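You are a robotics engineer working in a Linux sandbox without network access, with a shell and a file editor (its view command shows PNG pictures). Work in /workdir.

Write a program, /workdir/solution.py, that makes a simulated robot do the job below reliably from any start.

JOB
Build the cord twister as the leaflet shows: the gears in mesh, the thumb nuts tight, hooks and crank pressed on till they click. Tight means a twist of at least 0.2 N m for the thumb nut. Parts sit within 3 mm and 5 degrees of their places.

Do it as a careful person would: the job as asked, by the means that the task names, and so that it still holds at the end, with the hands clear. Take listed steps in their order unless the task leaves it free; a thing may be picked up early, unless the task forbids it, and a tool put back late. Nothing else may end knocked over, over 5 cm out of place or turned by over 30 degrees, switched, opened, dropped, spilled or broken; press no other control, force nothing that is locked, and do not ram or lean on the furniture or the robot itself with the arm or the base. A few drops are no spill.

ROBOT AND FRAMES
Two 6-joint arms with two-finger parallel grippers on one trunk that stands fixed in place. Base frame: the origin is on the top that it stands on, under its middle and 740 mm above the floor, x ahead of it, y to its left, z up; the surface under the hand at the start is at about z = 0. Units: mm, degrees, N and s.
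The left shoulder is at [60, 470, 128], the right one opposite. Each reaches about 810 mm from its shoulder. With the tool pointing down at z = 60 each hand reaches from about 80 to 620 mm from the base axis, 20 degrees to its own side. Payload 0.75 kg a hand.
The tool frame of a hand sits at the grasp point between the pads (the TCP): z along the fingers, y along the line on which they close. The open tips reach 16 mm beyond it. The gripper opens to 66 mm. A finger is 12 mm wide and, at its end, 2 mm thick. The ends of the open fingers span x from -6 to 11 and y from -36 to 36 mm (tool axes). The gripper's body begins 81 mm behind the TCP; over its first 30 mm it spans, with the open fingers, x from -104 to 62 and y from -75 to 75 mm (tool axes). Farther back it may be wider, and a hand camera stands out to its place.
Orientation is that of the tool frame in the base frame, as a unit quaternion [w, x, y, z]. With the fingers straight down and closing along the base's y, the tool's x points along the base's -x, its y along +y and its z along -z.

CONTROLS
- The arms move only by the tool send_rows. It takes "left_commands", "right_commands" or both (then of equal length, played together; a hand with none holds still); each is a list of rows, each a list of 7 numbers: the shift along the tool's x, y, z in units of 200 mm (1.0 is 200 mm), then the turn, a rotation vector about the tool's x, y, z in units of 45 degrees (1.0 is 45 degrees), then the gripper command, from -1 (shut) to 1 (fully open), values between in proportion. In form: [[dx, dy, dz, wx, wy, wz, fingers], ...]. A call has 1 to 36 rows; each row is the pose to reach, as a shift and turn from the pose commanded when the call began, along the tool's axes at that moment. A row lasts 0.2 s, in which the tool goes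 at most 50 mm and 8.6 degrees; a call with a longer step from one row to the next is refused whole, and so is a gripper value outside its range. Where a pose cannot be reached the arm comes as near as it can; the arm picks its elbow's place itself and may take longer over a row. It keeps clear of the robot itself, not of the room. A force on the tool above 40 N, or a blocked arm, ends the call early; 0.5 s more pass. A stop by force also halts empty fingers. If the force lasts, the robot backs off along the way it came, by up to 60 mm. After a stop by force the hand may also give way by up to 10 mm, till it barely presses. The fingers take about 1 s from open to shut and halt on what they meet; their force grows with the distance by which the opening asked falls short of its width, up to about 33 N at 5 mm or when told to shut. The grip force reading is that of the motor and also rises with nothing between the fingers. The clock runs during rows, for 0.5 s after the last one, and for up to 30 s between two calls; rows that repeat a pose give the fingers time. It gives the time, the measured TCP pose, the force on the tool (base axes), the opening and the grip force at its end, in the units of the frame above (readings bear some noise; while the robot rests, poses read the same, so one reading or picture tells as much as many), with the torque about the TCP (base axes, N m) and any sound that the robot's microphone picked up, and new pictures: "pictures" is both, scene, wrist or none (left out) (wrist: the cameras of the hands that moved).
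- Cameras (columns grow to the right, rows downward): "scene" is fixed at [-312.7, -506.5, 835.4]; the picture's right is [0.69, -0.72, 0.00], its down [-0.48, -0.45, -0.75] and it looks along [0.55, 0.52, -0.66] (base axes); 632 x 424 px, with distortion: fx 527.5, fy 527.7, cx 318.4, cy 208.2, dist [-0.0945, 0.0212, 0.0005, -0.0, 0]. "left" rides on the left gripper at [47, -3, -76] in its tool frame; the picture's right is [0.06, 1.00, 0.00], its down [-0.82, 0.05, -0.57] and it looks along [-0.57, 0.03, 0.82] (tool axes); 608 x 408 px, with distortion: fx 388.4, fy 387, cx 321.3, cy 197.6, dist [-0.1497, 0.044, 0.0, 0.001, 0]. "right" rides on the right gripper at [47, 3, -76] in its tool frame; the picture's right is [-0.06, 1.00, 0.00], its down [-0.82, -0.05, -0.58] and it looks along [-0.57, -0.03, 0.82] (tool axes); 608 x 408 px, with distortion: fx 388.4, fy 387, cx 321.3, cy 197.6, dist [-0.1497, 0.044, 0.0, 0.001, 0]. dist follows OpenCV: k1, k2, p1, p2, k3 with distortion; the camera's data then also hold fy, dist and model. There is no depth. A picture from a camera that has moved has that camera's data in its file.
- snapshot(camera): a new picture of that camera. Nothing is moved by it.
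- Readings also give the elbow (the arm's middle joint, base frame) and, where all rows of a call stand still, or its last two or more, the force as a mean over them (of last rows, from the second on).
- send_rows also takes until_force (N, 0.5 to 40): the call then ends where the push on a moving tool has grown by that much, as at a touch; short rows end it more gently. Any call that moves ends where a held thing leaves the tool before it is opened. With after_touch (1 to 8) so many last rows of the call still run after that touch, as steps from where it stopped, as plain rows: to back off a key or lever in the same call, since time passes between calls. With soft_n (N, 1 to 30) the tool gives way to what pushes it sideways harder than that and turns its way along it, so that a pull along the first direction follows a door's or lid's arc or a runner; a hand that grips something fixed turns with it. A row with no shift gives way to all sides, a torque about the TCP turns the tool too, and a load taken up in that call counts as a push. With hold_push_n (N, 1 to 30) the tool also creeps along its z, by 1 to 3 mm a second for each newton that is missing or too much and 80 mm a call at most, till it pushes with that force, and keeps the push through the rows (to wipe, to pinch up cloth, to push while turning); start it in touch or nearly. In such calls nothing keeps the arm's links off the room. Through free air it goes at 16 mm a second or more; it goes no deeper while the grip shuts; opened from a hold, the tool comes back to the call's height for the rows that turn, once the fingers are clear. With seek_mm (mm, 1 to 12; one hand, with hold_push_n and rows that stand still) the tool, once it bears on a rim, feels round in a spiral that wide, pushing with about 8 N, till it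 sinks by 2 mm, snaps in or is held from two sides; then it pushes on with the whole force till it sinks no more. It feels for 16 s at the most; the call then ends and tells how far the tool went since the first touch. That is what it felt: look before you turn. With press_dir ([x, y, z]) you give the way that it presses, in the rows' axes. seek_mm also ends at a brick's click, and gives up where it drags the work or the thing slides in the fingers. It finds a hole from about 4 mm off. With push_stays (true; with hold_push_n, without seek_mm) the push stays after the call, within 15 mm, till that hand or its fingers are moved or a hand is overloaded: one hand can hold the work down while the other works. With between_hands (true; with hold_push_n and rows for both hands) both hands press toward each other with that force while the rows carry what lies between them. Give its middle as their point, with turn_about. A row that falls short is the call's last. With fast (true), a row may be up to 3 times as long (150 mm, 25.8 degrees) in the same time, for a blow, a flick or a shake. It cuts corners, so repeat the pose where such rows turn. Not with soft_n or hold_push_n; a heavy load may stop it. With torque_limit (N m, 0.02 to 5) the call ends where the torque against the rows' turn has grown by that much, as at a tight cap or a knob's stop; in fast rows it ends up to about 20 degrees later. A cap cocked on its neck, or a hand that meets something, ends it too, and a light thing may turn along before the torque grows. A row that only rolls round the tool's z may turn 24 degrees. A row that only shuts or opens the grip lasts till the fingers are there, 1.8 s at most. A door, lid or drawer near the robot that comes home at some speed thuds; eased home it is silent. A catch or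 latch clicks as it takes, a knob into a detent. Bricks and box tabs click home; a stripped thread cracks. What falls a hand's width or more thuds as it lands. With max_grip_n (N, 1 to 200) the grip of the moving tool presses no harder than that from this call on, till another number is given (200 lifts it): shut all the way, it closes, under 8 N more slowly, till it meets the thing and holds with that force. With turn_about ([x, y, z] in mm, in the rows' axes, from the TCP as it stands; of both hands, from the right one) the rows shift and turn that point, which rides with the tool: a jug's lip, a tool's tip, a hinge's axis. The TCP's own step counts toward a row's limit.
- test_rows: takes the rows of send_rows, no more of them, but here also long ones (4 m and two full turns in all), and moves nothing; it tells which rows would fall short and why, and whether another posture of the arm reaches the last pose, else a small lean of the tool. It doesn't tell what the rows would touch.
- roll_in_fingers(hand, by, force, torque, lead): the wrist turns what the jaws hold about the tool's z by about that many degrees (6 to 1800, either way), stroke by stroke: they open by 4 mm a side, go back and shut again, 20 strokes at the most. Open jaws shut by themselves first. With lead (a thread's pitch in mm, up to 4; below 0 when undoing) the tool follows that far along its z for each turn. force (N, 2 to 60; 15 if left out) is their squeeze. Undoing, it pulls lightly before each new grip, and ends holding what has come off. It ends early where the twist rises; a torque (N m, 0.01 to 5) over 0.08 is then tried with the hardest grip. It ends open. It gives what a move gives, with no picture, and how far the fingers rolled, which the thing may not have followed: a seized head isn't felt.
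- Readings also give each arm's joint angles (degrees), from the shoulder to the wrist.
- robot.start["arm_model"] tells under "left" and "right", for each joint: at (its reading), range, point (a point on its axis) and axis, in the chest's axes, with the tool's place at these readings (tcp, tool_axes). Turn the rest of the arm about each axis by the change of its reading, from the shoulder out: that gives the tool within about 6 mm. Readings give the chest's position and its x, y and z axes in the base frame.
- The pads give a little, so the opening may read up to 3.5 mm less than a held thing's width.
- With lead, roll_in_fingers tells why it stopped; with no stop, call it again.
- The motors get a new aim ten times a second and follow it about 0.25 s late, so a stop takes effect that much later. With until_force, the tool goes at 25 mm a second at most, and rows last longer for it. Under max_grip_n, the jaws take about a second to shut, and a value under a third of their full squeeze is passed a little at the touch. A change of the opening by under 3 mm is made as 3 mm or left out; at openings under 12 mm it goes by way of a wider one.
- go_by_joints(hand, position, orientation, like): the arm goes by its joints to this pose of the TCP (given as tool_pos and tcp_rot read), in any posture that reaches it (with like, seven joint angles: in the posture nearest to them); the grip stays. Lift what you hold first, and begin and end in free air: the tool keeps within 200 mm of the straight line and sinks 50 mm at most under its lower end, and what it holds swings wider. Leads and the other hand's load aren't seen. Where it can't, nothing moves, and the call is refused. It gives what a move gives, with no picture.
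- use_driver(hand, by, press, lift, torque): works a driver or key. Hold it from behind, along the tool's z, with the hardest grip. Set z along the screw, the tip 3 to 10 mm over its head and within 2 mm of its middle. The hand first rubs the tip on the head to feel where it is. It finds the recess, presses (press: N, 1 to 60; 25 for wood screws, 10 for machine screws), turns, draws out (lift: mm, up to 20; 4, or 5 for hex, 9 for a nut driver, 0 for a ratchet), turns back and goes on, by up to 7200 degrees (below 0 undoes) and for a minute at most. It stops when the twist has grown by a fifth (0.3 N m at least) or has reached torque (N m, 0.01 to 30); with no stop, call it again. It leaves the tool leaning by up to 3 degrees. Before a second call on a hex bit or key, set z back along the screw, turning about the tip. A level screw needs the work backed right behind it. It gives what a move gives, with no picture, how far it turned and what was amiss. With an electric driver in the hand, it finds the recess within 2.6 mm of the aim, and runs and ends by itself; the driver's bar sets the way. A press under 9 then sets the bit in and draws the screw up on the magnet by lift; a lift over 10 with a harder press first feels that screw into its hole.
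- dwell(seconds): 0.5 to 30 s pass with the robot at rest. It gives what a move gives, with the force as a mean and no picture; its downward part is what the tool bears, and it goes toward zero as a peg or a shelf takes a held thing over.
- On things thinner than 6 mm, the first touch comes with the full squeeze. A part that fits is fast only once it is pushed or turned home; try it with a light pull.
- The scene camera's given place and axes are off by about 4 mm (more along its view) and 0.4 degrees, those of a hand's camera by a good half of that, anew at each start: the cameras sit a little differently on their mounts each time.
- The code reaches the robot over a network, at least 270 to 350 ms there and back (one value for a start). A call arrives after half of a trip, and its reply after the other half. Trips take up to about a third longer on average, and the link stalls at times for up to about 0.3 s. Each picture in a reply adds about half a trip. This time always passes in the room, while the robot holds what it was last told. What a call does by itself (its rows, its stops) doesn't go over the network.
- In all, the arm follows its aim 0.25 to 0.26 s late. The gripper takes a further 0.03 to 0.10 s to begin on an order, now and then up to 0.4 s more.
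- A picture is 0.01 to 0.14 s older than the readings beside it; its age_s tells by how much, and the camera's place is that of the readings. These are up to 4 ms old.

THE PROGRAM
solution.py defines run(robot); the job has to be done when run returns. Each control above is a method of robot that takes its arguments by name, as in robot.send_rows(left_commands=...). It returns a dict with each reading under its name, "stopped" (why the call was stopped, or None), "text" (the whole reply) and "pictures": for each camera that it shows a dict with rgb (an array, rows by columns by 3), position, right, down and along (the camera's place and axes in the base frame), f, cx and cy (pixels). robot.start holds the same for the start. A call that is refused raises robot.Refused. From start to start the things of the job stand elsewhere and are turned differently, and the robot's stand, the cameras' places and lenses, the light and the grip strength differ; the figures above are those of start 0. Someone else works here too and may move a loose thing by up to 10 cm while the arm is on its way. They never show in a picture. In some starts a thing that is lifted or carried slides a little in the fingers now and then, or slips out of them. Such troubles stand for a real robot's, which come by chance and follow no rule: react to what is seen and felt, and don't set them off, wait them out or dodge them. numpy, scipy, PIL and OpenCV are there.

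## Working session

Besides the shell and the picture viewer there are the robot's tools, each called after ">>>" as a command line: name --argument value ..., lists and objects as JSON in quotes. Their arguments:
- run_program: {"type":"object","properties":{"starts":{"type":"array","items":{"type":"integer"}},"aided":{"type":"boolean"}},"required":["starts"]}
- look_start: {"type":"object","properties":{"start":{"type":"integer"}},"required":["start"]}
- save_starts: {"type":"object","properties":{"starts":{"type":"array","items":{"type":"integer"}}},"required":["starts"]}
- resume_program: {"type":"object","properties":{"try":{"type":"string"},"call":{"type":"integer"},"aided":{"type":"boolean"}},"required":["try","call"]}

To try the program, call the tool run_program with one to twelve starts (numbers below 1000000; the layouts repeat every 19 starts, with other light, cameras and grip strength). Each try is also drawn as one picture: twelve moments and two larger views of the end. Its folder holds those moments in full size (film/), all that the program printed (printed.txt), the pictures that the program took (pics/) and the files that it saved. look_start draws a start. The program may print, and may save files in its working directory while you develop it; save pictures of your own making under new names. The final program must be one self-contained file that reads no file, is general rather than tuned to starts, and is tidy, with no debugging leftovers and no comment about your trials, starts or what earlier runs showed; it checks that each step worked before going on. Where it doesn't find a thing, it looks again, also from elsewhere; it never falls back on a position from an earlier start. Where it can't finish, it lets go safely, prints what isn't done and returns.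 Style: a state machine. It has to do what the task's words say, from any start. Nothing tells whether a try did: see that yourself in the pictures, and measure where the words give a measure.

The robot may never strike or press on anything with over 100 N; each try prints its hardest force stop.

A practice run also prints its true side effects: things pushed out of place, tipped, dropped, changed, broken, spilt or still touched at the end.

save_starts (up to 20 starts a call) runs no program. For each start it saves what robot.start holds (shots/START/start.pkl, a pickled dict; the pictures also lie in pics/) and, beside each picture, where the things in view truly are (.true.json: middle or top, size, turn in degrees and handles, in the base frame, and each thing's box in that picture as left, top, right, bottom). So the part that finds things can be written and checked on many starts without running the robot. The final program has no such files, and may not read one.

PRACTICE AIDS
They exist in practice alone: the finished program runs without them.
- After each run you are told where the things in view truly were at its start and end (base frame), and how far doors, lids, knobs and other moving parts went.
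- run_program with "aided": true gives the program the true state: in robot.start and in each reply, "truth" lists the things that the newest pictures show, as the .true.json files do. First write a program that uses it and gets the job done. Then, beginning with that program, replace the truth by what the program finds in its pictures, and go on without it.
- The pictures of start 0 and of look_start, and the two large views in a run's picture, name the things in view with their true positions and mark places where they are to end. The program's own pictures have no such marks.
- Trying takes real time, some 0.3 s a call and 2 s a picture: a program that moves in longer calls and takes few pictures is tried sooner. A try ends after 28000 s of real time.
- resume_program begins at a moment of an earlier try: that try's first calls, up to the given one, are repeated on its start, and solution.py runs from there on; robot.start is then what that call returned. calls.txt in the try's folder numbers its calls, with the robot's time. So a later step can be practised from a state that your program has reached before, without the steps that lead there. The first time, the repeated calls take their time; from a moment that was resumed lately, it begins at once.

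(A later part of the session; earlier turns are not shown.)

```bash
cd /workdir && cat src/c_shapes.py src/d_arm.py
```

```text
# ---------------------------------------------------------------------------
# Shapes of the kit and of the hand. A part's origin is the middle of its bore's mouth, z runs up the bore.
# ---------------------------------------------------------------------------

PLATE_TOP, WASHER_TOP, PIN_TOP, POST_TOP = 11.0, 13.0, 23.0, 57.3
COVER_FOOT, COVER_TOP, THREAD_TOP, SHAFT_TOP = 36.0, 41.0, 47.0, 55.0
CATCH_TOP, CATCH_FOOT = 47.0, 46.0
MIDDLE_PIN, CRANK_PIN = (25.0, 0.0), (-35.3, 0.0)
SMALL_PINS = [tuple(MIDDLE_PIN + 45.3 * towards(angle)[:2]) for angle in (0, 120, -120)]
POSTS = [(-87.7, 0.0), (57.7, 51.9), (57.7, -51.9)]
PAD_X, TIP_Z = 2.8, 16.2


def gear(paint, teeth, root, tip, hub, shaft):
    middle = (root + tip) / 2
    tooth = [(radius, side * width, z) for radius, width in ((root - 0.5, 1.8), (middle, 1.6), (tip, 0.7))
             for side in (-1, 1) for z in (0.2, 6.4)] + [(root - 0.5, 0, 7.8), (tip - 0.6, 0, 7.6)]
    solids = [Solid(apply(flat((0, 0, 0), k * 360 / teeth), tooth), paint) for k in range(teeth)]
    solids.append(drum(paint, (root, 0.2), (root, 7.6)))
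    solids.append(drum("steel" if paint == "white" else paint, (hub, 8), (hub, 21), (hub - 0.8, 21.8)))
    if shaft:
        solids.append(drum("steel", (4.7, 22), (4.7, 31.5), weight=0.4))
        solids.append(drum("steel", (3.5, 32), (3.5, 40.3), (2.2, 42)))
    return solids


def wire(path):
    """A bent steel wire in the plane y = 0, through points (x, z)."""
    bead = 1.25 * unit(np.array([(x, y, z) for x in (-1, 0, 1) for y in (-1, 0, 1) for z in (-1, 0, 1) if x or y or z]))
    return [Solid(np.vstack([bead + (x, 0, z) for x, z in ends]), "steel", weight=0.5) for ends in zip(path, path[1:])]


HOOK_BODY = [drum("steel", (8, 0), (8, 15.3), (5.1, 18.3))] + wire([(0, 18.3), (0, 24.6)])
HOOK_LOOP = wire([(0, 32.6) + 8.1 * towards(angle)[:2] for angle in range(-90, 211, 30)])
SHAPES = {
    "middle gear": gear("white", 24, 27.1, 32.0, 11.9, False),
    "crank gear": gear("red", 24, 27.1, 32.0, 11.9, True),
    "small gear": gear("yellow", 12, 12.0, 17.0, 9.9, True),
    "sleeve": [drum("black", (8, 0.2), (8, 24.8))],
    "cover": [block("glass", (-127, 63), (-66, 66), (0, 5), hides=False), drum("black", (9.9, 5), (9.9, 24), (9, 25))],
    "nut": [drum("yellow", (12.8, 2.2), (12.8, 13))],
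    "hook": HOOK_BODY + HOOK_LOOP,
    "crank": [drum("black", (9, 0), (9, 17.2)), block("black", (-8.6, 37.3), (-6.5, 6.5), (17.2, 22.2)),
              drum("red", (5.7, 22.2), (7.8, 24.3), (7.8, 44), (5.7, 46.1), at=(29.9, 0))],
    "peg board": [block("wood", (-100, 100), (-30, 30), (0, 8)), drum("wood", (4, 8), (4, 25), at=(79, 20.5))]
    + [drum("wood", (3.2, 8), (3.2, 20), at=(x, -7.5)) for x in (-77.5, -26, 25.5, 77.5)],
    "roll": [drum("wood", (18, 0), (18, 76), (6, 85)), drum("wood", (5, 85), (5, 97))],
}
PLATE = Solid([(x * (104.7 - inset), y * (69.7 - inset), z) for x in (-1, 1) for y in (-1, 1)
               for inset, z in ((0, PLATE_TOP - 1.4), (1.4, PLATE_TOP))], "green")
BASE = [PLATE, block("green", (-104.7, 104.7), (-69.7, 69.7), (0, PLATE_TOP - 1.4), weight=0)]
for pin in [MIDDLE_PIN, CRANK_PIN, *SMALL_PINS]:
    BASE.append(drum("yellow", (8, PLATE_TOP), (8, WASHER_TOP), at=pin))
    BASE.append(drum("steel", (2.8, WASHER_TOP), (2.8, PIN_TOP - 1), (1.8, PIN_TOP), at=pin, weight=0.3))
for post in POSTS:
    BASE.append(drum(None, (3, PLATE_TOP), (3, 43), at=post))
    BASE.append(drum("steel", (3, 43), (3, POST_TOP - 1.2), (2, POST_TOP - 0.2), at=post, weight=0.5))

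# The leaflet's origin is the middle of its foot; it leans back along x, and two green prints give it away.
LEAFLET_FACE = frame(rotation=turn(Y * 30))
LEAFLET = [block(None, (x - 12, x + 10), (y - 8, y + 113), (0, min(265, 15 + 1.73 * (x + 12))))
           for x in range(0, 170, 12) for y in range(-210, 210, 105)]
LEAFLET_PRINTS = [np.array([(-73, 16), (-176, 16), (-176, 85), (-73, 85)]), np.array([(83, 40), (-9, 18), (-32, 60), (60, 82)])]
ROBOT = [drum(None, (52, 0), (52, 50)), drum(None, (36, 0), (36, 400))]
for shoulder in SHOULDER.values():
    ROBOT += [Solid([(shoulder[0] + x, shoulder[1] + side * y, z) for side in (-1, 1) for z in (0, 8)
                     for x, y in ((115, 43), (54, 102), (-39, 102), (-210, 50))]), drum(None, (70, 0), (70, 170), at=shoulder)]
# Round its feet the robot keeps its hands out of these discs: middle, radius, lower and upper face.
KEEP_OUT = [(SHOULDER["left"][:2], 117, 36, 86), (SHOULDER["right"][:2], 117, 36, 86), (np.zeros(2), 58, 36, 62)]

FINGER = np.array([(-1.9, 0, TIP_Z), (8.1, 0, TIP_Z), (8.1, 1.75, TIP_Z), (-16, 2.35, -41.3), (20.1, 25, -41.3),
                   (-16, 25, -41.3)])
FINGER_SHADOW = np.array([(-2.6, -0.6, TIP_Z + 0.5), (8.8, -0.6, TIP_Z + 0.5), (8.8, 2.6, TIP_Z + 0.5),
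                          (-24, 2.6, -70), (21.5, 26, -41.3), (24, 34, -55), (-24, 70, -70), (4, 70, -25)])


def pair(points, gap):
    """The same points on both fingers, in the tool frame."""
    one = points + (0, gap / 2, 0)
    return [one, one * (1, -1, 1)]


# ---------------------------------------------------------------------------
# An arm. Its poses are true poses: readings corrected by a model of its errors that is learnt from the base.
# ---------------------------------------------------------------------------

WIDE, SHUT = 66.0, 0.0
# Six joint offsets, the give of five joints under load (degrees per N m), and the seat of the fingers.
ERRORS_EXPECTED = np.r_[np.zeros(6), 0.05, 0.05, 0.3, 0.1, 0.0, np.zeros(6)]
ERRORS_SPREAD = np.array([1.5, 1, 1, 2, 2, 2.5, 0.06, 0.12, 0.4, 0.3, 0.1, 0.4, 0.3, 0.6, 0.15, 0.15, 0.1])
SIGHTING_NOISE = np.diag([0.2, 0.2, 0.2, 0.06, 0.06, 0.06]) ** 2


class Trouble(Exception):
    """A step did not go as planned."""


class OutOfReach(Trouble):
    """The arm has no way to a pose."""


def weight_torques(side, joints):
    tool, points, axes = chain(side, joints)
    masses = [((points[1] + points[2]) / 2, 0.8), ((points[2] + points[3]) / 2, 0.7), (apply(tool, (-15, 0, -120)), 0.7)]
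    torques = np.zeros(6)
    for joint in range(1, 6):
        for place, mass in masses[min(joint - 1, 2):]:
            lever = place - points[joint]
            torques[joint] += (axes[joint, 1] * lever[0] - axes[joint, 0] * lever[1]) * mass * 9.81e-3
    return torques


def joint_errors(side, joints, errors):
    return errors[:6] + np.r_[0, errors[6:11]] * weight_torques(side, joints)


def true_pose(side, joints, errors):
    return forward(side, joints + joint_errors(side, joints, errors)) @ frame(errors[11:14], turn(errors[14:]))


def camera_of(picture):
    left, _, right = np.linalg.svd(np.array([picture["right"], picture["down"], picture["along"]]).T)
    return frame(picture["position"], left @ right)


def eased(count):
    share = np.arange(1, count + 1) / count
    return share - 0.6 * np.sin(2 * np.pi * share) / (2 * np.pi)


class Arm:
    def __init__(self, robot, side):
        self.robot, self.side = robot, side
        self.errors, self.slack, self.opening = ERRORS_EXPECTED.copy(), np.zeros(6), WIDE
        self.failures, self.clicked = [], False
        self.read(robot.start)
        picture = robot.start["pictures"][side]
        self.mount = inv(forward(side, self.joints)) @ camera_of(picture)
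        fingers = [Solid(corners, "finger") for corners in pair(FINGER, self.gap)]
        fit = Fit([View(picture, self.mount)], fingers, np.eye(4), (3, 3, 3, 0.25, 0.25, 0.25), (16, 10, 6, 3, 2))
        if fit.support > 0.4:
            self.mount = inv(fit.pose) @ self.mount

    def read(self, reply):
        w, x, y, z = reply[self.side + "_tcp_rot"]
        self.reply, self.gap = reply, reply[self.side + "_finger_gap"]
        self.joints = inverse(self.side, frame(reply[self.side + "_tool_pos"], Rotation.from_quat([x, y, z, w]).as_matrix()))
        self.push, self.twist = reply[self.side + "_ft_force"][2], reply[self.side + "_torque"][2]
        self.clicked |= any(sound in str(reply.get("heard")) for sound in ("snap", "click"))

    @property
    def pose(self):
        return true_pose(self.side, self.joints, self.errors)

    def solve(self, pose):
        """The joint readings at which the tool truly has this pose, or None."""
        joints = inverse(self.side, pose @ inv(frame(self.errors[11:14], turn(self.errors[14:]))))
        return None if joints is None else joints - joint_errors(self.side, joints, self.errors)

    def reaches(self, pose):
        return within_limits(self.solve(pose))

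    def look(self):
        if self.side not in (self.reply.get("pictures") or {}):
            self.reply = dict(self.reply, pictures=self.robot.snapshot(camera=self.side)["pictures"])
        return Shot(self, self.reply["pictures"][self.side])

    def line(self, goal, start=None, pace=25.0):
        """Joint readings along a straight line, about pace mm a row."""
        start = self.pose if start is None else start
        step = step_between(start, goal)
        count = int(np.ceil(max(norm(step[:3]) / pace, norm(step[3:]) / 4.0, 0.5)))
        return [self.solve(nudged(start, step * share)) for share in eased(count)]

    def swing(self, start, goal, pace=25.0):
        """Joint readings along an even turn of all joints."""
        poses = [forward(self.side, start + (goal - start) * share) for share in np.linspace(0, 1, 9)]
        steps = np.array([step_between(*ends) for ends in zip(poses, poses[1:])])
        count = int(np.ceil(8 * max(norm(steps[:, :3]).max() / pace, norm(steps[:, 3:]).max() / (0.17 * pace), 0.1)))
        return [start + (goal - start) * share for share in eased(count)]

    def friction(self, joints):
        """How far each joint rests off its command: by the arm's weight, and to either side of that by friction."""
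        load = weight_torques(self.side, joints)[1]
        return np.array([0, -0.19 * load, -0.3, 0, 0, 0]), np.array([0.33, 0.1 + 0.085 * abs(load), 0.4, 0.07, 0.07, 0.24])

    def follow(self, path, picture=False, pressing=False, **options):
        """Move through joint readings, leading each joint by the slack that its friction takes up.

        With pressing, the way by which the arm stays short of its goal is kept in mind for the next move.
        """
        if any(joints is None for joints in path):
            raise OutOfReach(f"the {self.side} arm is too short")
        sag, band = self.friction(self.joints)
        last, aims = self.joints, [self.joints + sag + self.slack]
        for joints in (*path, path[-1]):
            sag, band = self.friction(joints)
            moves = abs(joints - last) > 0.03
            self.slack = np.where(moves, np.sign(joints - last) * band, np.clip(self.slack, -band, band))
            last = np.where(moves, joints, last)
            aim = last + sag + self.slack
            step = step_between(forward(self.side, aims[-1]), forward(self.side, aim))
            aims += list(np.linspace(aims[-1], aim, 2 + int(max(norm(step[:3]) / 46, norm(step[3:]) / 7.8)))[1:])
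        poses = [forward(self.side, aim) for aim in aims]
        while len(poses) > 1:
            origin, rows = inv(poses[0]), []
            while len(poses) > 1 and len(rows) < 36 and not (rows and norm(np.array(rows[-1][3:6])) > 3.5):
                poses.pop(0)
                rows.append(self.row(origin @ poses[0]))
            self.send(rows, picture and len(poses) == 1, **options)
            if self.reply["stopped"]:
                self.slack = np.zeros(6)
                raise Trouble(self.reply["stopped"])
            if any("out of reach" in name for name in self.reply):
                self.failures.append(true_pose(self.side, path[-1], self.errors))
                raise OutOfReach(f"the {self.side} arm fell short")
        if pressing:
            self.slack = self.slack + last - self.joints

    def row(self, change):
        return [float(value) for value in (*change[:3, 3] / 200, *turn_of(change) / 45, self.opening / 33 - 1)]

    def send(self, rows, picture=False, **options):
        if picture:
            options["pictures"] = "wrist"
        self.read(self.robot.send_rows(**{self.side + "_commands": rows}, **options))

    def go(self, goal, pace=25.0, **options):
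        self.follow(self.line(goal, pace=pace), **options)

    def relax(self):
        """Stop pressing."""
        self.follow([self.joints])

    def settle(self, goal, within=0.7, tries=4):
        """Correct the tool's place sideways with the wrist alone, whose joints have next to no friction."""
        for _ in range(tries):
            tool, points, axes = chain(self.side, self.joints)
            miss = step_between(self.pose, goal)[[0, 1, 5]]
            if norm(miss[:2]) < within and abs(miss[2]) < within / 2:
                break
            slopes = np.c_[np.radians(np.cross(axes[3:], tool[:3, 3] - points[3:]))[:, :2], axes[3:, 2]].T
            self.follow([self.joints + np.r_[0, 0, 0, np.clip(np.linalg.lstsq(slopes, miss, rcond=0.02)[0], -2, 2)]])

    def roll(self, angle, step=23.0, picture=False, **options):
        """Turn the last joint alone."""
        turns = np.linspace(0, angle, 2 + int(abs(angle) / step))[1:]
        rest = self.row(np.eye(4))
        self.send([[*rest[:5], float(part) / 45, rest[6]] for part in (*turns, turns[-1])], picture, **options)
        self.slack[5] = np.sign(angle) * self.friction(self.joints)[1][5]
        if self.reply["stopped"]:
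            self.slack = np.zeros(6)

    def grip(self, opening, picture=False, **options):
        self.opening = opening
        self.send([self.row(np.eye(4))] * 2, picture, **options)


class Shot(View):
    """A hand camera's picture, with the arm's state at that moment."""

    def __init__(self, arm, picture):
        self.arm, self.joints, self.tool = arm, arm.joints, arm.pose
        super().__init__(picture, self.tool @ arm.mount, [apply(self.tool, side) for side in pair(FINGER_SHADOW, arm.gap)])

    def refresh(self):
        self.tool = true_pose(self.arm.side, self.joints, self.arm.errors)
        self.camera = self.tool @ self.arm.mount


def calibrate(arms, sightings, base):
    """Fit the arms' errors and the base's place to sightings (shot, fit) of the base; returns the base's pose."""
    size = len(ERRORS_SPREAD)
    expected = np.r_[np.tile(ERRORS_EXPECTED, len(arms)), base[:2, 3], heading(base[:, 0])]
    spread = np.r_[np.tile(ERRORS_SPREAD, len(arms)), 50, 50, 10]
    seen = []
    for shot, base_in_tool, evidence in sightings:
        noise = np.linalg.inv(evidence + 1e-3 * np.eye(6)) + SIGHTING_NOISE
        seen.append((arms.index(shot.arm), shot.joints, base_in_tool, np.linalg.cholesky(np.linalg.inv(noise)).T))

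    def misses(values):
        back, found = inv(flat((*values[-3:-1], 0), values[-1])), []
        for index, joints, base_in_tool, scale in seen:
            miss = back @ true_pose(arms[index].side, joints, values[index * size:][:size]) @ base_in_tool
            found.append(scale @ np.r_[miss[:3, 3], turn_of(miss)])
        return np.array(found)

    values = expected.copy()
    for attempt in range(6):
        now = misses(values)
        trust = 1 / np.sqrt(1 + (norm(now)[:, None] / (3 + 300 / 5 ** attempt)) ** 2)
        slopes = np.array([((misses(values + 0.01 * step) - now) * trust).ravel() for step in np.diag(spread)]).T / 0.01
        pull = slopes.T @ (now * trust).ravel() + (values - expected) / spread
        values = values - spread * np.linalg.solve(slopes.T @ slopes + np.eye(len(values)), pull)
    for index, arm in enumerate(arms):
        arm.errors = values[index * size:][:size]
    return flat((*values[-3:-1], 0), values[-1])
```

```bash
cd /workdir && cat src/e_things.py src/f_plan.py
```

```text
# ---------------------------------------------------------------------------
# Finding things
# ---------------------------------------------------------------------------


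def standing(period=1.0, step=1.0):
    return [flat((0, 0, 0), yaw) for yaw in np.arange(0, period, step)]


def lying(anchor, height, rolls=(0,), step=15):
    """Poses of a part on its side that has its point anchor so high over the origin."""
    return [flat((0, 0, height), yaw) @ frame(rotation=turn(Y * 90)) @ flat((0, 0, 0), roll) @ frame(-np.array(anchor))
            for yaw in range(0, 360, step) for roll in rolls]


# How a kind of thing is given away by a patch of a tint (its size, height and fill), the poses in which it may
# rest about that patch, and how much of its outline has to be seen.
Look = collections.namedtuple("Look", "tint size height fill poses support")
LOOKS = {
    "peg board": Look("wood", 40, 8, 0.3, standing(360, 4), 0.6),
    "roll": Look("wood", 12, 40, 0.45, standing(), 0.45),
    "cover": Look("dark", 5, 15, 0.35, standing(360, 3), 0.65),
    "crank gear": Look("red", 14, 9, 0.5, standing(15, 3.75), 0.6),
    "crank": Look("red", 4, 9, 0.3, lying((29.9, 0, 35), 8.5, (90, -90), 10), 0.55),
    "small gear": Look("yellow", 7, 9, 0.35, standing(30, 7.5), 0.6),
    "nut": Look("yellow", 7, 8, 0.35, standing(), 0.6),
    "sleeve": Look("dark", 5, 12, 0.35, standing(), 0.75),
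    "middle gear": Look("busy", 20, 8, 0.1, standing(15, 3.75), 0.48),
    "hook": Look("steel", 6, 8, 0.2, lying((0, 0, 12), 8), 0.42),
}
TABLE = np.stack(np.meshgrid(np.arange(-40, 680, 2.0), np.arange(-440, 700, 2.0), [0.0], indexing="ij"), -1)[:, :, 0]


class Thing:
    def __init__(self, kind, pose, score=0.0):
        self.kind, self.pose, self.score = kind, pose, score

    @property
    def solids(self):
        return [solid.moved(self.pose) for solid in SHAPES[self.kind]]

    @property
    def middle(self):
        return apply(self.pose, middle_of(self.kind))

    @property
    def upright(self):
        return tilt_of(self.pose) < 20


def corners_of(solids):
    return np.vstack([solid.corners for solid in solids])


def middle_of(kind):
    corners = corners_of(SHAPES[kind])
    return (corners.min(0) + corners.max(0)) / 2


def spread_of(pose, doubts, about=(0, 0, 0)):
    """Doubts along and about outer axes through a point of a thing, as a covariance in the thing's own axes."""
    axes = np.kron(np.eye(2), pose[:3, :3].T)
    axes[:3, 3:] = np.radians(np.cross(about, pose[:3, :3]).T)
    return axes @ np.diag(np.array(doubts, float) ** 2) @ axes.T


def patches(views, look, aside=None):
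    """The places at which the views agree on a patch of the tint, the strongest first."""
    places, amount, seen = TABLE + Z * look.height, np.zeros(TABLE.shape[:2], np.float32), 0.0
    for index, view in enumerate(views):
        pixels = view.pixels(places)
        weight = view.clear(pixels) * np.float32(np.clip((520 - norm(places - view.eye)) / 200, 0, 1))
        if aside:
            weight *= ~view.lookup(aside[index], pixels)
        amount, seen = amount + weight * view.lookup(tint(view, look.tint), pixels), seen + weight
    share = amount / np.maximum(seen, 0.1)
    amount = cv2.GaussianBlur(share, (0, 0), look.size / 2)
    if look.tint == "steel":
        amount -= 1.5 * cv2.GaussianBlur(share, (0, 0), 2 * look.size)
    peaks = (amount == cv2.dilate(amount, np.ones((9, 9)))) & (amount > look.fill)
    found = []
    for place in TABLE[peaks][np.argsort(-amount[peaks])]:
        if all(norm(place - other) > max(10, look.size) for other in found):
            found.append(place)
    return found


def best_views(views, points, count, aside=None):
    """The views that show some points best."""
    ranked = []
    for index, view in enumerate(views):
        pixels = view.pixels(points)
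        shown = (view.clear(pixels) & ~view.lookup(aside[index], pixels) if aside else view.clear(pixels)).mean()
        distance = norm(points.mean(0) - view.eye)
        if shown > 0.45 and distance < 500:
            ranked.append((shown ** 3 / (distance + 100), view))
    return [view for _, view in sorted(ranked, key=lambda entry: -entry[0])[:count]]


def hook_poses(pose, ends):
    """A lying hook turned by each of ends, with its nose level or down and its loop at any roll."""
    body = flat(apply(pose, (0, 0, 8)), heading(pose[:, 2]))
    return [body @ flat((0, 0, rise), end) @ frame(rotation=turn(Y * tilt)) @ flat((0, 0, -8), roll) for end in ends
            for tilt, rise, rolls in ((90, 0, range(0, 360, 30)), (104, 1.7, (90, -90))) for roll in rolls]


def identify(kind, views, poses, reach, others=(), ends=(0, 180)):
    """The thing of this kind that best explains the views, from some poses slid by up to reach mm."""
    solids = SHAPES[kind]
    pose, _ = scan(views, HOOK_BODY if kind == "hook" else solids, poses, reach, others)
    lean = 0.5 if tilt_of(pose) < 20 else 6
    if kind == "hook" and lean > 1:
        pose = Fit(views, HOOK_BODY[:1], pose, spread_of(pose, (3, 3, 1, 0.5, 0.5, 6), (0, 0, 8)), (4, 3), others).pose
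        pose, _ = scan(views, solids, hook_poses(pose, ends), 2.5, others)
    pose = Fit(views, solids, pose, spread_of(pose, (3, 3, 1.5, lean, lean, 5), middle_of(kind)), (5, 3, 2), others).pose
    fits = [Fit([view], solids, pose, (1, 1, 1, 0.5, 0.5, 0.5), (3, 2), others) for view in views]
    return Thing(kind, pose, sum(fit.support * fit.count for fit in fits) / (sum(fit.count for fit in fits) + 1))


def clutter(place, views, explained):
    """The share of unexplained detail round a place."""
    around, rough = np.vstack([place + ring(radius, 0, 64) for radius in (28, 32, 36, 40)]), []
    for view in views:
        pixels = view.pixels(around)
        free = view.clear(pixels) & (view.lookup(cv2.dilate(np.uint8(view.covered(explained)), np.ones((9, 9))), pixels) == 0)
        rough += list(view.lookup(tint(view, "rough"), pixels)[free])
    return sum(rough) / (len(rough) + 1)


def find_things(views, wanted, fixed, known=(), doubt=lambda thing: 0, where=lambda place: True):
    """Find so many things of each kind, the doubted ones last. The fixed solids and the known things are left aside."""
    found, aside = [], [view.covered(fixed) for view in views]

    def set_aside(thing):
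        solids = {"peg board": [], "cover": thing.solids[1:]}.get(thing.kind, thing.solids)
        for view, mask in zip(views, aside):
            mask |= cv2.dilate(np.uint8(view.covered(solids)), np.ones((5, 5))) > 0

    for thing in known:
        set_aside(thing)
    for kind, look in LOOKS.items():
        if not wanted.get(kind):
            continue
        boards = [thing for thing in (*known, *found) if thing.kind == "peg board"]
        candidates = []
        for place in [place for place in patches(views, look, aside) if where(place)][:8 + 2 * wanted[kind]]:
            poses = [shifted(pose, place) for pose in look.poses]
            near = [board for board in boards if np.all(abs(apply(inv(board.pose), place)[:2]) < (125, 55))]
            if any(np.all(abs(apply(inv(board.pose), place)[:2]) < (104, 34)) for board in near) and kind != "roll":
                poses += [shifted(pose, Z * 8) for pose in poses]
            chosen = best_views(views, place + ring(2 * look.size, look.height), 3, aside)
            if chosen:
                others = [solid for board in near for solid in board.solids]
                thing = identify(kind, chosen, poses, 6 + 0.6 * look.size, others)
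                if kind == "hook":
                    thing.score *= 1 - 2 * clutter(thing.middle, chosen, [*fixed, *others, *(
                        solid for other in (*known, *found) for solid in other.solids)])
                candidates.append(thing)
        count = 0
        for thing in sorted(candidates, key=lambda thing: 0.15 * doubt(thing) - thing.score):
            rivals = [other for other in (*known, *found) if other.kind == kind or other.kind not in ("peg board", "cover")]
            if count < wanted[kind] and thing.score > look.support and all(
                    norm(thing.middle - other.middle) > 18 for other in rivals):
                found.append(thing)
                set_aside(thing)
                count += 1
    return found


def find_base(view):
    """The fit of the bare base, from the pattern of its brass washers, or None."""
    green, pins = tint(view, "green"), np.array([(*pin, 0) for pin in (MIDDLE_PIN, CRANK_PIN, *SMALL_PINS)])
    washers = np.array([place for place in patches([view], Look("yellow", 6, WASHER_TOP, 0.2, None, None))
                        if view.lookup(green, view.pixels(place + ring(15, PLATE_TOP))).mean() > 0.5])
    plate = np.array([(x, y, PLATE_TOP) for x in np.linspace(-95, 95, 9) for y in np.linspace(-60, 60, 7)])
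    guesses = []
    for one, other in itertools.combinations(washers, 2):
        for first, second in itertools.permutations(pins, 2):
            if abs(norm(other - one) / norm(second - first) - 1) < 0.2:
                pose = flat((one + other) / 2, heading(other - one) - heading(second - first)) @ frame(-(first + second) / 2)
                misses = norm(apply(pose, pins)[:, None] - washers).min(0)
                pixels = view.pixels(apply(pose, plate))
                greens = view.lookup(green, pixels)[view.clear(pixels)]
                guesses.append((np.maximum(0, 1 - misses / 12).sum() + 4 * greens.sum() / (len(greens) + 1), pose))
    guesses.sort(key=lambda guess: -guess[0])
    fits = [Fit([view], BASE, pose, (15, 15, 20, 5, 5, 5), (24, 16, 10, 6, 3, 2)) for _, pose in guesses[:3]]
    fits = [fit for fit in fits if fit.support > 0.7 and fit.count > 80]
    return max(fits, key=lambda fit: fit.support) if fits else None


def find_leaflet(views, fixed):
    """The leaflet's pose: where the rims of its prints are green inside and not outside. None if it is not seen."""
    marks, signs = [], []
    for corners in LEAFLET_PRINTS:
        for start, end in zip(corners, np.roll(corners, -1, 0)):
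            outwards = unit(end - start)[::-1] * (-1, 1)
            for share, sign in itertools.product((0.25, 0.75), (1, -1)):
                marks.append((0, *(start + (end - start) * share - 6 * sign * outwards)))
                signs.append(sign)
    marks = apply(LEAFLET_FACE, marks)
    places = np.stack(np.meshgrid(np.arange(420, 680, 6.0), np.arange(-200, 500, 6.0), [0.0]), -1).reshape(-1, 1, 3)
    greens = [(view, tint(view, "green") & ~view.covered(fixed)) for view in views if view.camera[0, 2] > 0.35][:6]
    best, best_score = None, 0.3
    for yaw in range(-18, 19, 3):
        points, amount, seen = places + apply(flat((0, 0, 0), yaw), marks), 0.0, 0.3
        for view, green in greens:
            pixels = view.pixels(points)
            amount, seen = amount + view.lookup(green, pixels) * view.clear(pixels), seen + view.clear(pixels)
        score = np.broadcast_to(amount / seen, points.shape[:2]) @ signs / (len(signs) / 2)
        if score.max() > best_score:
            best, best_score = flat(places[score.argmax(), 0], yaw), score.max()
    return best

# ---------------------------------------------------------------------------
# Room for the hand: grips and ways that keep clear of everything known
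# ---------------------------------------------------------------------------

HOME = {"left": np.array([270.0, 330.0, 0.0]), "right": np.array([270.0, -300.0, 0.0])}
PARKED = {"left": frame((260, 450, 200), DOWN), "right": frame((270, -420, 220), DOWN)}
FINGER_POINTS = np.array([(x, y, TIP_Z - up) for up in (0, 3, 6, 10, 15, 21, 28, 37, 47, 58)
                          for x in np.linspace(-1.9 - 0.245 * up, 8.1 + 0.21 * up, 4) for y in (0, 1.8 + 0.4 * up)])
BODY_POINTS = np.array([(x, y, -81) for x in np.linspace(-104, 62, 11) for y in np.linspace(-75, 75, 9)]
                       + [(x, y, z) for x in (-104, -20, 62) for y in (-75, 0, 75) for z in (-111,)]
                       + [(x, y, -60) for x in (-26, 26) for y in (-62, -30, 30, 62)]
                       + [point for z in (-160, -230) for point in ring(58, z, 8)])


class Room:
    """A map of heights over the table, widened by a little and by more."""

    CORNER, SIZE = np.array([-250, -800]), (1100, 1700)

    def __init__(self, solids):
        heights = np.zeros(self.SIZE, np.float32)
        for solid in sorted(solids, key=lambda solid: solid.corners[:, 2].max()):
            polygon = cv2.convexHull(np.int32(np.round((solid.corners[:, :2] - self.CORNER)[:, ::-1])))
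            cv2.fillConvexPoly(heights, polygon, float(solid.corners[:, 2].max()))
        self.tight = cv2.dilate(heights, np.ones((3, 3)))
        self.loose = cv2.dilate(heights, np.ones((13, 13)))

    def above(self, points, heights):
        cells = np.clip(np.round(points[:, :2] - self.CORNER).astype(int), 0, np.array(self.SIZE) - 1)
        return (points[:, 2] - heights[cells[:, 0], cells[:, 1]]).min()

    def free(self, thing, margin=14):
        """Whether there is bare table under and round a thing."""
        corners = corners_of(thing.solids)[:, :2] - self.CORNER
        low, high = np.int32(corners.min(0) - margin), np.int32(corners.max(0) + margin)
        mask = np.zeros(high - low, np.uint8)
        polygon = cv2.convexHull(np.int32(corners - low)[:, ::-1].copy())
        cv2.fillConvexPoly(mask, polygon, 1)
        cv2.polylines(mask, [polygon], True, 1, 2 * margin)
        return not self.tight[low[0]:high[0], low[1]:high[1]][mask > 0].any()

    def clearance(self, pose, opening, loosely=False, load=()):
        """How far the hand, and the points of a load, are above what stands under them."""
        fingers = apply(pose, np.vstack([*pair(FINGER_POINTS, opening), *load]))
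        return min(self.above(fingers, self.loose if loosely else self.tight),
                   self.above(apply(pose, BODY_POINTS), self.loose) - 4)


def leeway(side, joints, opening):
    """How far the hand is from where the robot will not let it go."""
    tool, gaps = forward(side, joints), [50.0]
    for middle, radius, low, high in KEEP_OUT:
        if norm(tool[:2, 3] - middle) < radius + 150:
            points = apply(tool, np.vstack([*pair(FINGER_POINTS, opening), BODY_POINTS]))
            gaps.append(np.max([norm(points[:, :2] - middle) - radius, low - points[:, 2], points[:, 2] - high], 0).min())
    return min(gaps)


def backed(pose, height):
    """The pose lifted by a height; near the robot's feet it is drawn away from them as well."""
    for middle, radius, _, _ in KEEP_OUT:
        if norm(pose[:2, 3] - middle) < radius + 45:
            return shifted(pose, height * np.r_[0.7 * unit(pose[:2, 3] - middle), 1])
    return shifted(pose, Z * height)


def strain(arm, pose, opening):
    """How awkward a pose is for an arm: 0 well inside its ranges, more where it has failed, None outside."""
    joints = arm.solve(pose)
    gap = leeway(arm.side, joints, opening) if within_limits(joints) else -np.inf
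    if gap < -5:
        return None
    spare = np.minimum(joints - JOINT_LOW, JOINT_HIGH - joints)
    misses = [step_between(pose, failure) for failure in arm.failures]
    failures = sum(norm(miss[:3]) < 48 and norm(miss[3:]) < 20 for miss in misses)
    return np.maximum(0, 1 - spare / (20, 10, 25, 40, 20, 25)).sum() + max(0, 8 - gap) / 3 + 5 * failures


def raised(arm, pose, height):
    """The pose lifted to a height, drawn towards the arm's home as far as it takes to be reached."""
    lifted = shifted(pose, Z * max(0, height - pose[2, 3]))
    inwards = unit((HOME[arm.side] - pose[:3, 3]) * (1, 1, 0))
    return next((shifted(lifted, inwards * way) for way in range(0, 160, 10)
                 if arm.reaches(shifted(lifted, inwards * way))), lifted)


def route(arm, goal, room, load=(), pace=30.0):
    """Joint readings of a way up, across and down to a goal."""
    start, best, best_gap = arm.pose, None, -np.inf
    if norm((goal - start)[:2, 3]) < 25 and norm(step_between(start, goal)[3:]) < 8:
        return arm.line(goal, pace=pace)
    for height, detour in itertools.product((125, 175, 230), ((0, 0), (0.6, 0), (0, 0.6), (0.6, 0.6), (1, 1))):
        ends = [raised(arm, start, height), raised(arm, goal, height)]
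        vias = [shifted(end, (HOME[arm.side] - end[:3, 3]) * (share, share, 0)) for end, share in zip(ends, detour) if share]
        stops = [arm.solve(pose) for pose in (ends[0], *vias, ends[1])]
        if any(joints is None for joints in stops):
            continue
        across = [joints for legs in zip(stops, stops[1:]) for joints in arm.swing(*legs, pace)]
        poses = [true_pose(arm.side, joints, arm.errors) for joints in across]
        gaps = [min(room.clearance(pose, arm.opening, True, load), leeway(arm.side, joints, WIDE), pose[2, 3] - 70)
                for joints, pose in zip(across, poses)]
        gap = min(gaps) - min(12, gaps[0], gaps[-1])
        if gap > best_gap:
            best, best_gap = arm.line(ends[0], start, pace) + across + arm.line(goal, ends[1], pace), gap
        if gap > -1:
            break
    if best is None or best_gap < -12:
        raise OutOfReach(f"there is no clear way for the {arm.side} arm")
    return best


# Where a part is held: its width there, the height in it that the fingertips stay above when it stands, and the
# point of it that is taken when it lies.
Hold = collections.namedtuple("Hold", "width floor point")
HOLDS = {
    "middle gear": Hold(24, 10.0, (0, 0, 16)), "crank gear": Hold(24, 10.0, (0, 0, 16)),
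    "small gear": Hold(20, 10.0, (0, 0, 16)), "sleeve": Hold(16, 12.0, (0, 0, 16)), "cover": Hold(20, 7.0, (0, 0, 12)),
    "nut": Hold(26, 4.0, (0, 0, 8)), "hook": Hold(16, 3.0, (0, 0, 8.5)), "crank": Hold(16, 25.0, (29.9, 0, 35)),
}
TIPS = np.array([(-1.9, 0, TIP_Z), (8.1, 0, TIP_Z)])


def pad_of(kind):
    return np.array([0.0 if kind == "nut" else PAD_X, 0, 12.5])


def grip_on(thing, yaw, pitch, rise=0.0):
    """The tool pose that holds a thing. The yaw of a lying one counts from its bore's direction."""
    hold, pad = HOLDS[thing.kind], pad_of(thing.kind)
    rotation = hand_turn(yaw if thing.upright else heading(thing.pose[:, 2]) + yaw, pitch)
    dip = -((TIPS - pad) @ rotation.T)[:, 2].min()
    if thing.upright:
        point = apply(thing.pose, (*hold.point[:2], hold.floor + dip))
    else:
        point = apply(thing.pose, hold.point) + Z * min(0, dip + 2 - hold.width / 2)
    return frame(point + Z * rise - rotation @ pad, rotation)


def resting(thing):
    """The pose in which a thing would rest on the table, with its middle over the origin."""
    bore = Z if thing.upright else unit(thing.pose[:3, 2] * (1, 1, 0))
    side = unit(np.cross(bore, thing.pose[:3, 0] * (1, 1, thing.kind != "crank")))
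    pose = frame(rotation=np.c_[np.cross(side, bore), side, bore])
    lowest = apply(pose, corners_of(SHAPES[thing.kind]))[:, 2].min()
    return shifted(pose, -apply(pose, middle_of(thing.kind)) * (1, 1, 0) - Z * lowest)


def grip_choices(thing):
    """Ways to take a thing, as (cost, yaw, pitch, rise)."""
    if thing.upright:
        return [(abs(pitch) / 12, yaw, pitch, 0.0) for pitch in (0, 15, -15, 30, -30, -44)
                for yaw in range(0, 360, 15)]
    return [(abs(pitch) / 25 + rise / 2, yaw, pitch, rise) for yaw in (0, 180) for pitch in (0, 20, -20, 35, -35)
            for rise in (0, 2.5, 5)] + [(3 + abs(pitch - 50) / 10, 180, pitch, 0.0) for pitch in (50, 46, 54)]


def fitness(arm, pose, room, width, lift=45):
    """The cost of having the open hand at a pose and the opening to use there, or None if it cannot be there."""
    cost = strain(arm, pose, width + 14)
    if cost is None or not arm.reaches(backed(pose, lift)):
        return None
    for penalty, opening, loosely in ((0, width + 14, True), (1, width + 14, False), (2, width + 7, False)):
        if room.clearance(pose, opening, loosely) > 0.4:
            return cost + penalty, opening
    return None
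```

```bash
cd /workdir && sed -n 1,360p src/g_job.py
```

```text
# ---------------------------------------------------------------------------
# The job, as a state machine
# ---------------------------------------------------------------------------

# A step of the leaflet: the part, its place on the base, and the heights at which its bore meets the pin, at which
# it comes to rest by its weight, and at which it is home. The nuts are gone over twice.
Step = collections.namedtuple("Step", "kind place entry rest seat")
STEPS = ([Step("middle gear", MIDDLE_PIN, PIN_TOP, WASHER_TOP, WASHER_TOP),
          Step("crank gear", CRANK_PIN, PIN_TOP, WASHER_TOP, WASHER_TOP)]
         + [Step("small gear", pin, PIN_TOP, WASHER_TOP, WASHER_TOP) for pin in SMALL_PINS]
         + [Step("sleeve", post, POST_TOP, PLATE_TOP, PLATE_TOP) for post in POSTS]
         + [Step("cover", MIDDLE_PIN, POST_TOP, COVER_FOOT, COVER_FOOT)]
         + [Step("nut", post, POST_TOP, THREAD_TOP, COVER_TOP) for post in POSTS] * 2
         + [Step("hook", pin, SHAFT_TOP, CATCH_TOP, CATCH_FOOT) for pin in SMALL_PINS]
         + [Step("crank", CRANK_PIN, SHAFT_TOP, CATCH_TOP, CATCH_FOOT)])
TEETH = {"middle gear": 24, "crank gear": 24, "small gear": 12}
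# Where the fingertips press a part home: the height on it, their opening and the greatest force.
PRESSES = {"cover": (25.0, SHUT, 10), "hook": (18.3, 7.0, 31), "crank": (22.2, SHUT, 31)}
NUT_OPENING, TIGHT, VERY_TIGHT = 38.0, 0.26, 0.36
PATIENCE = 14

# Where the hands look from (x, y, yaw), and how they view the base (distance, yaw, angle from the vertical).
LOOKOUTS = {"left": [(300, 560, 0), (300, 380, 0), (300, 200, 0), (300, 40, 0), (330, 60, -170), (330, 200, -170),
                     (330, 380, -170), (340, 540, 165), (230, 300, 90), (400, 380, 90), (400, 500, -90),
                     (400, 230, -90), (200, 350, -90)],
            "right": [(300, -230, 0), (300, -60, 0), (330, -60, 170), (330, -230, 170), (170, -280, 90), (420, -280, 90)]}
BASE_VIEWS = {"left": [(400, -50, 45), (260, -40, 30), (240, -50, 60), (260, 40, 30), (250, 90, 20), (260, -10, 10),
                       (260, -120, 10), (240, -170, 25), (300, -90, 40)],
              "right": [(300, 70, 40), (400, 60, 45), (450, 90, 50), (380, 30, 40), (280, 70, 55), (380, 110, 50)]}
# Where a part may be put down to be taken anew, and about where each hand does so.
SPOTS = [np.array([x, y, 0.0]) for x in range(110, 440, 25) for y in range(-155, 480, 25)]
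STAGES = {"left": (240, 330, 0), "right": (220, -20, 0)}


def viewpoint(target, distance, yaw, slant):
    """The tool pose from which the hand's camera looks at a target."""
    rotation = hand_turn(yaw, slant - 35)
    return frame(np.asarray(target, float) - rotation @ (distance * np.array([-0.57, 0, 0.82]) + (47, 0, -76)), rotation)


def tips_at(point, yaw, aside):
    """The pose of the hand pointing straight down with its fingertips, aside mm along its x, at a point."""
    return frame(point - hand_turn(yaw) @ (aside, 0, TIP_Z), hand_turn(yaw))


def levelled(pose):
    return flat(pose[:3, 3] * (1, 1, 0), heading(pose[:, 0]))


class Job:
    """Each state is a method that returns the next one. A Trouble leads to recover, and too many of them to finish."""

    def __init__(self, robot):
        self.robot = robot
        self.left, self.right = Arm(robot, "left"), Arm(robot, "right")
        self.arm = self.left
        self.base = self.leaflet = None
        self.things, self.ghosts, self.built = [], [], {}
        self.done = self.surveys = self.troubles = 0
        self.base_lost = self.fast = self.direct = False
        self.part = self.choice = self.opening = self.sighting = self.in_hand = None
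        self.seat = self.seated = self.nut = self.stroke = self.turned = None

    def work(self):
        state = self.survey
        while state:
            state = self.attempt(state)
        left_over = [step.kind for step in dict.fromkeys(STEPS[self.done:])]
        print("Not done: " + ", ".join(left_over) if left_over else "The cord twister is built.")

    def attempt(self, state):
        try:
            return state()
        except (Trouble, self.robot.Refused, ValueError) as trouble:
            print(f"Step {self.done + 1}, {state.__name__}: {trouble}")
            self.troubles += 1
            if self.troubles > PATIENCE + 3:
                return None
            return self.recover if self.troubles <= PATIENCE and self.done < len(STEPS) else self.finish

    # What is known of the table

    @property
    def step(self):
        return STEPS[self.done]

    @property
    def holding(self):
        return self.in_hand is not None and self.arm.gap > HOLDS[self.part.kind].width - 6

    def mounted(self, but=None):
        """The solids of the parts that are built in, in the base's frame."""
        return [solid for thing in self.built.values() if thing is not but for solid in thing.solids]

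    def fixed(self, but=None):
        solids = list(ROBOT)
        if self.base is not None:
            solids += [solid.moved(self.base) for solid in BASE + self.mounted(but)]
        leaflets = [flat((485, y, 0)) for y in (-100, 150, 400)] if self.leaflet is None else [self.leaflet]
        return solids + [solid.moved(leaflet) for leaflet in leaflets for solid in LEAFLET]

    def room(self, but=None):
        return Room(self.fixed(but) + [solid for thing in self.things if thing is not self.part for solid in thing.solids])

    def load(self):
        """Points of the held part, in the tool frame."""
        if self.in_hand is None:
            return []
        corners = corners_of(SHAPES[self.part.kind])
        if self.part.kind == "cover":
            corners = np.linspace(*np.linspace(corners[[0, 4]], corners[[2, 6]], 12, axis=1), 16).reshape(-1, 3)
        return [apply(self.in_hand, corners)]

    def doubt(self, thing):
        """How often such a thing was not to be had at this place."""
        return sum(ghost.kind == thing.kind and norm(ghost.middle - thing.middle) < 20 for ghost in self.ghosts)

    # Ways to take a part and to set it in

    def seats(self):
        """The poses that the part of this step may have on the base, in the base's frame."""
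        step = self.step
        yaws = np.arange(0, 360, 15.0)
        if step.kind == "cover":
            yaws = [0.0]
        elif step.kind in TEETH and self.done:
            contact, pitch = heading(np.subtract(step.place, MIDDLE_PIN)), 360 / TEETH[step.kind]
            lead = (heading(self.built[STEPS[0]].pose[:, 0]) - contact) / 15
            yaws = contact + 180 + pitch * (0.5 - lead + np.arange(TEETH[step.kind]))
        return [flat((*step.place, step.seat), yaw) for yaw in yaws]

    def placing(self, in_hand, room):
        """The cost, the seat and the opening of the best way to build the part in from this hold, or None."""
        ways = []
        for seat in self.seats() if tilt_of(in_hand) > 132 else ():
            tool = self.base @ seat @ inv(in_hand)
            fit = fitness(self.left, tool, room, HOLDS[self.step.kind].width, 60)
            if fit:
                askew = abs(heading(-seat[:, 0])) / 150 if self.step.kind == "crank" else 0
                ways.append((fit[0] + abs(self.left.solve(tool)[5]) / 400 + askew, seat, fit[1]))
        return min(ways, key=lambda way: way[0], default=None)

    def grips(self, arm, thing, room):
        """The ways in which an arm can take a thing, as (cost, choice, opening), the best first."""
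        ways = []
        for cost, *choice in grip_choices(thing):
            tool = grip_on(thing, *choice)
            fit = fitness(arm, tool, room, HOLDS[thing.kind].width)
            if fit:
                ways.append((cost + fit[0] + abs(arm.solve(tool)[5]) / 400, choice, fit[1]))
        return sorted(ways, key=lambda way: way[0])

    def final_grip(self, thing, room):
        """The best grip of the left hand on a thing from which it can be built in, or None."""
        best = None
        for cost, choice, opening in self.grips(self.left, thing, room):
            if best and best[0] < cost + 1:
                break
            in_hand = inv(grip_on(thing, *choice)) @ thing.pose
            way = tilt_of(in_hand) > 134 and self.placing(in_hand, room)
            if way and (best is None or cost + way[0] < best[0]):
                best = cost + way[0], choice, opening
        return best

    def staging(self, arm, in_hand, room):
        """The cost, the pose and the opening of a good way to put the part down for the left hand, or None."""
        kind, rest, ways = self.part.kind, resting(self.part), []
        for spot in sorted(SPOTS, key=lambda spot: norm(spot - STAGES[arm.side])):
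            poses = [flat(spot, yaw) @ rest for yaw in range(0, 360, 30)]
            fits = [(fitness(arm, pose @ inv(in_hand), room, HOLDS[kind].width), Thing(kind, pose)) for pose in poses
                    if room.free(Thing(kind, pose))]
            fits = sorted((entry for entry in fits if entry[0]), key=lambda entry: entry[0][0])
            for (cost, opening), moved in fits[:1 if self.part.upright and kind != "cover" else None]:
                final = self.final_grip(moved, room)
                if final:
                    ways.append((cost + final[0], moved.pose, opening))
                elif arm is self.right and self.grips(self.left, moved, room):
                    ways.append((cost + 20, moved.pose, opening))
            if len(ways) >= (4 if self.part.upright else 12):
                break
        return min(ways, key=lambda way: way[0], default=None)

    # Moves

    def use(self, arm):
        """Make this the working arm, with the other one out of its way."""
        for other in (self.left, self.right):
            if other is not arm and norm((other.pose - PARKED[other.side])[:3, 3]) > 30:
                other.follow(route(other, PARKED[other.side], self.room()))
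        self.arm = arm or self.arm

    def travel(self, goal, picture=False):
        pace = 35.0 if self.in_hand is None else 22.0
        self.arm.follow(route(self.arm, goal, self.room(), self.load(), pace), picture)

    def view_from(self, poses, clearance=15):
        """Yield a picture from each of the poses that the working arm can get to."""
        arm, room = self.arm, self.room()
        for pose in poses:
            cost = strain(arm, pose, WIDE)
            if cost is not None and cost < 5 and room.clearance(pose, WIDE, True, self.load()) > clearance:
                arm.opening = WIDE if self.in_hand is None else SHUT
                try:
                    self.travel(pose, picture=True)
                except OutOfReach:
                    continue
                yield arm.look()

    def view_round(self, place, distance, count):
        """Yield so many pictures of a place from different sides."""
        outwards = heading(place - SHOULDER[self.arm.side])
        sides = ((0, 25), (55, 25), (-55, 25), (0, 50), (110, 20), (-110, 20), (30, 45), (-30, 45), (160, 15))
        poses = [viewpoint(place, distance, outwards + aside, slant) for aside, slant in sides]
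        return itertools.islice(self.view_from(poses), count)

    def descend(self, goal, heights=(10, 4, 0)):
        """Come down to a pose in short moves, each of which takes out what the last one left."""
        for height in heights:
            self.arm.go(backed(goal, height), pace=12)
        self.arm.settle(goal)

    def push(self, force):
        """Push straight down, a little harder each time, until there is a click or the force is reached."""
        arm, start = self.arm, self.arm.pose
        for depth in range(7, 38, 3):
            arm.follow([arm.solve(shifted(start, -Z * depth))], pressing=True)
            self.note("push", depth, (arm.pose - start)[:3, 3], arm.push, arm.clicked)
            if arm.clicked or arm.push > force or arm.pose[2, 3] < start[2, 3] - 9:
                break
        arm.relax()

    def let_go(self, opening):
        self.arm.grip(opening)
        self.in_hand = None
        self.rise()

    def rise(self):
        self.arm.go(raised(self.arm, backed(self.arm.pose, 45), 0), pace=15)

    # Measurements

    def relook(self, shots, reach, ends):
        """Measure the part anew; tells whether it lies about as it was thought to."""
        part, about = self.part, frame(self.part.middle)
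        others = [solid for thing in self.things if thing is not part and norm(thing.middle - part.middle) < 150
                  for solid in thing.solids]
        turns = (0,) if part.upright else (-12, -6, 0, 6, 12)
        if part.kind in TEETH:
            turns = np.arange(4) * 90 / TEETH[part.kind]
        poses = [about @ flat((0, 0, 0), angle) @ inv(about) @ part.pose for angle in turns]
        thing = identify(part.kind, shots, poses, reach, others, ends)
        self.note("relook", shots, thing)
        if thing.score < LOOKS[part.kind].support:
            raise Trouble(f"the {part.kind} is not where it was")
        change = step_between(grip_on(part, *self.choice), grip_on(thing, *self.choice))
        part.pose = thing.pose
        return norm(change[:3]) < reach + 3 and norm(change[3:]) < 20

    def measure_hold(self):
        """Measure how the part sits in the fingers; tells whether it was seen there."""
        kind, shot = self.part.kind, self.arm.look()
        if not self.holding:
            raise Trouble(f"the {kind} has slipped out")
        pad = apply(inv(self.in_hand), pad_of(kind))
        fit = Fit([shot], SHAPES[kind], shot.tool @ self.in_hand, spread_of(self.in_hand, (1, 0.4, 1, 1, 3, 2), pad), (8, 5, 3, 2))
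        if fit.support < 0.6 or norm(fit.step[:3]) > 1.5 or norm(fit.step[3:]) > 3:
            slides = [shot.tool @ frame(pad_of(kind) + Z * out, turn(Y * angle)) @ frame(-pad_of(kind)) @ self.in_hand
                      for out in (-3, 0, 3, 6) for angle in range(-16, 17, 8)]
            spread = spread_of(self.in_hand, (3, 0.4, 3, 1, 6, 2), pad)
            fits = [Fit([shot], SHAPES[kind], pose, spread, (8, 5, 3, 2)) for pose in slides]
            fit = max([fit, *fits], key=lambda other: other.support + 0.03 * (other is fit))
        self.note("hold", shot, fit, self.in_hand)
        if fit.support > 0.4:
            self.in_hand = inv(shot.tool) @ fit.pose
        return fit.support > 0.4

    def base_marks(self, but=None):
        """The solids by which the base is measured, in its frame, and the parts that may hide them."""
        if any(step.kind == "cover" and thing is not but for step, thing in self.built.items()):
            return [solid for solid in BASE + self.mounted(but) if solid.paint and solid.corners[:, 2].max() > 40], []
        return BASE, [solid.moved(self.base) for solid in self.mounted()]

    def measure_base(self, shot, but=None, spread=(1, 1, 0.7, 0.15, 0.15, 0.4)):
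        """The base's pose as this picture has it."""
        marks, others = self.base_marks(but)
        if self.in_hand is not None:
            others += [solid.moved(shot.tool @ self.in_hand) for solid in SHAPES[self.part.kind]]
        fit = Fit([shot], marks, self.base, spread, (10, 6, 3, 2), others)
        if fit.support < 0.7 or norm(fit.step[:2]) > 2.5:
            guess, _ = scan([shot], marks, [self.base @ flat((0, 0, 0), angle) for angle in range(-8, 9, 2)], 14, others)
            other = Fit([shot], marks, guess, (2, 2, 0.7, 0.15, 0.15, 1), (6, 3, 2), others)
            fit = other if other.support > fit.support + 0.03 else fit
        self.note("base", shot, fit, others, marks)
        self.base_lost = fit.support < 0.4 or fit.count < 30
        if self.base_lost:
            raise Trouble("the base is not where it was")
        return fit.pose

    def measure_built(self, shot, base, thing):
        """The fit of a part that is built in."""
        others = [solid.moved(base) for solid in self.mounted(thing)]
        turns = np.arange(4) * 90 / TEETH[thing.kind] if thing.kind in TEETH else (0,)
        if thing.kind in ("hook", "crank"):
            turns = range(-24, 25, 6)
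        rises = range(0, 10, 3) if thing is self.built[self.step] else (0,)
        poses = [base @ thing.pose @ flat(Z * rise, angle) for angle in turns for rise in rises]
        pose, _ = scan([shot], SHAPES[thing.kind], poses, 0.8, others)
        fit = Fit([shot], SHAPES[thing.kind], pose, (0.4, 0.4, 3, 1, 1, 4), (4, 3, 2), others)
        self.note("built", shot, fit, thing, base)
        return fit

    # States: finding things

    def survey(self):
        """Look over the whole table, from other places each time. The bare base also serves to calibrate the arms."""
        shift, swing = (35 * towards(140 * self.surveys), 20 * (-1) ** self.surveys) if self.surveys else (0, 0)
        self.surveys += 1
        self.part, shots = None, []
        for arm in (self.left, self.right):
            self.use(arm)
            shots += self.view_from(frame(np.add((x, y, 190), shift), hand_turn(yaw + swing)) for x, y, yaw in LOOKOUTS[arm.side])
            if self.base is None:
                fits = [fit for fit in map(find_base, shots) if fit]
                if not fits:
                    raise Trouble("the base is not to be seen")
                self.base = levelled(max(fits, key=lambda fit: fit.count).pose)
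            shots += self.view_from(viewpoint(self.base[:3, 3] + Z * 10, distance, yaw + swing, slant)
                                    for distance, yaw, slant in BASE_VIEWS[arm.side])
        if not self.built:
            sightings = [(shot, inv(shot.tool) @ fit.pose, fit.evidence) for shot, fit in zip(shots, map(find_base, shots))
                         if fit and norm((fit.pose - self.base)[:3, 3]) < 60]
            self.base = calibrate([self.left, self.right], sightings, self.base)
            for shot in shots:
                shot.refresh()
        if self.leaflet is None:
            self.leaflet = find_leaflet(shots, [solid.moved(self.base) for solid in BASE])
        wanted = collections.Counter([step.kind for step in set(STEPS) - set(self.built)] + ["peg board", "roll"])
        self.things = find_things(shots, wanted, self.fixed(), doubt=self.doubt)
        return self.choose

    def seek(self):
        """Look for a part round the place where it was last."""
        lost, place = self.part, self.part.middle * (1, 1, 0)
        self.things = [thing for thing in self.things if thing is not lost]
        self.ghosts.append(lost)
        self.use(self.left if norm(place - SHOULDER["left"]) < norm(place - SHOULDER["right"]) + 120 else self.right)
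        found = find_things(list(self.view_round(place, 300, 3)), {lost.kind: 1}, self.fixed(), self.things, self.doubt,
                            lambda other: norm(other - place) < 170)
        self.note("found", [(thing.middle, thing.score) for thing in found])
        if not found or self.doubt(found[0]) > 2:
            return self.survey
        self.part = found[0]
        self.things.append(self.part)
        return self.plan

    def seek_base(self):
        self.use(self.left)
        shots, (marks, others) = list(self.view_round(self.base[:3, 3], 330, 3)), self.base_marks()
        places = [self.base[:3, 3], *patches(shots, Look("green", 40, PLATE_TOP, 0.3, None, None), [
```

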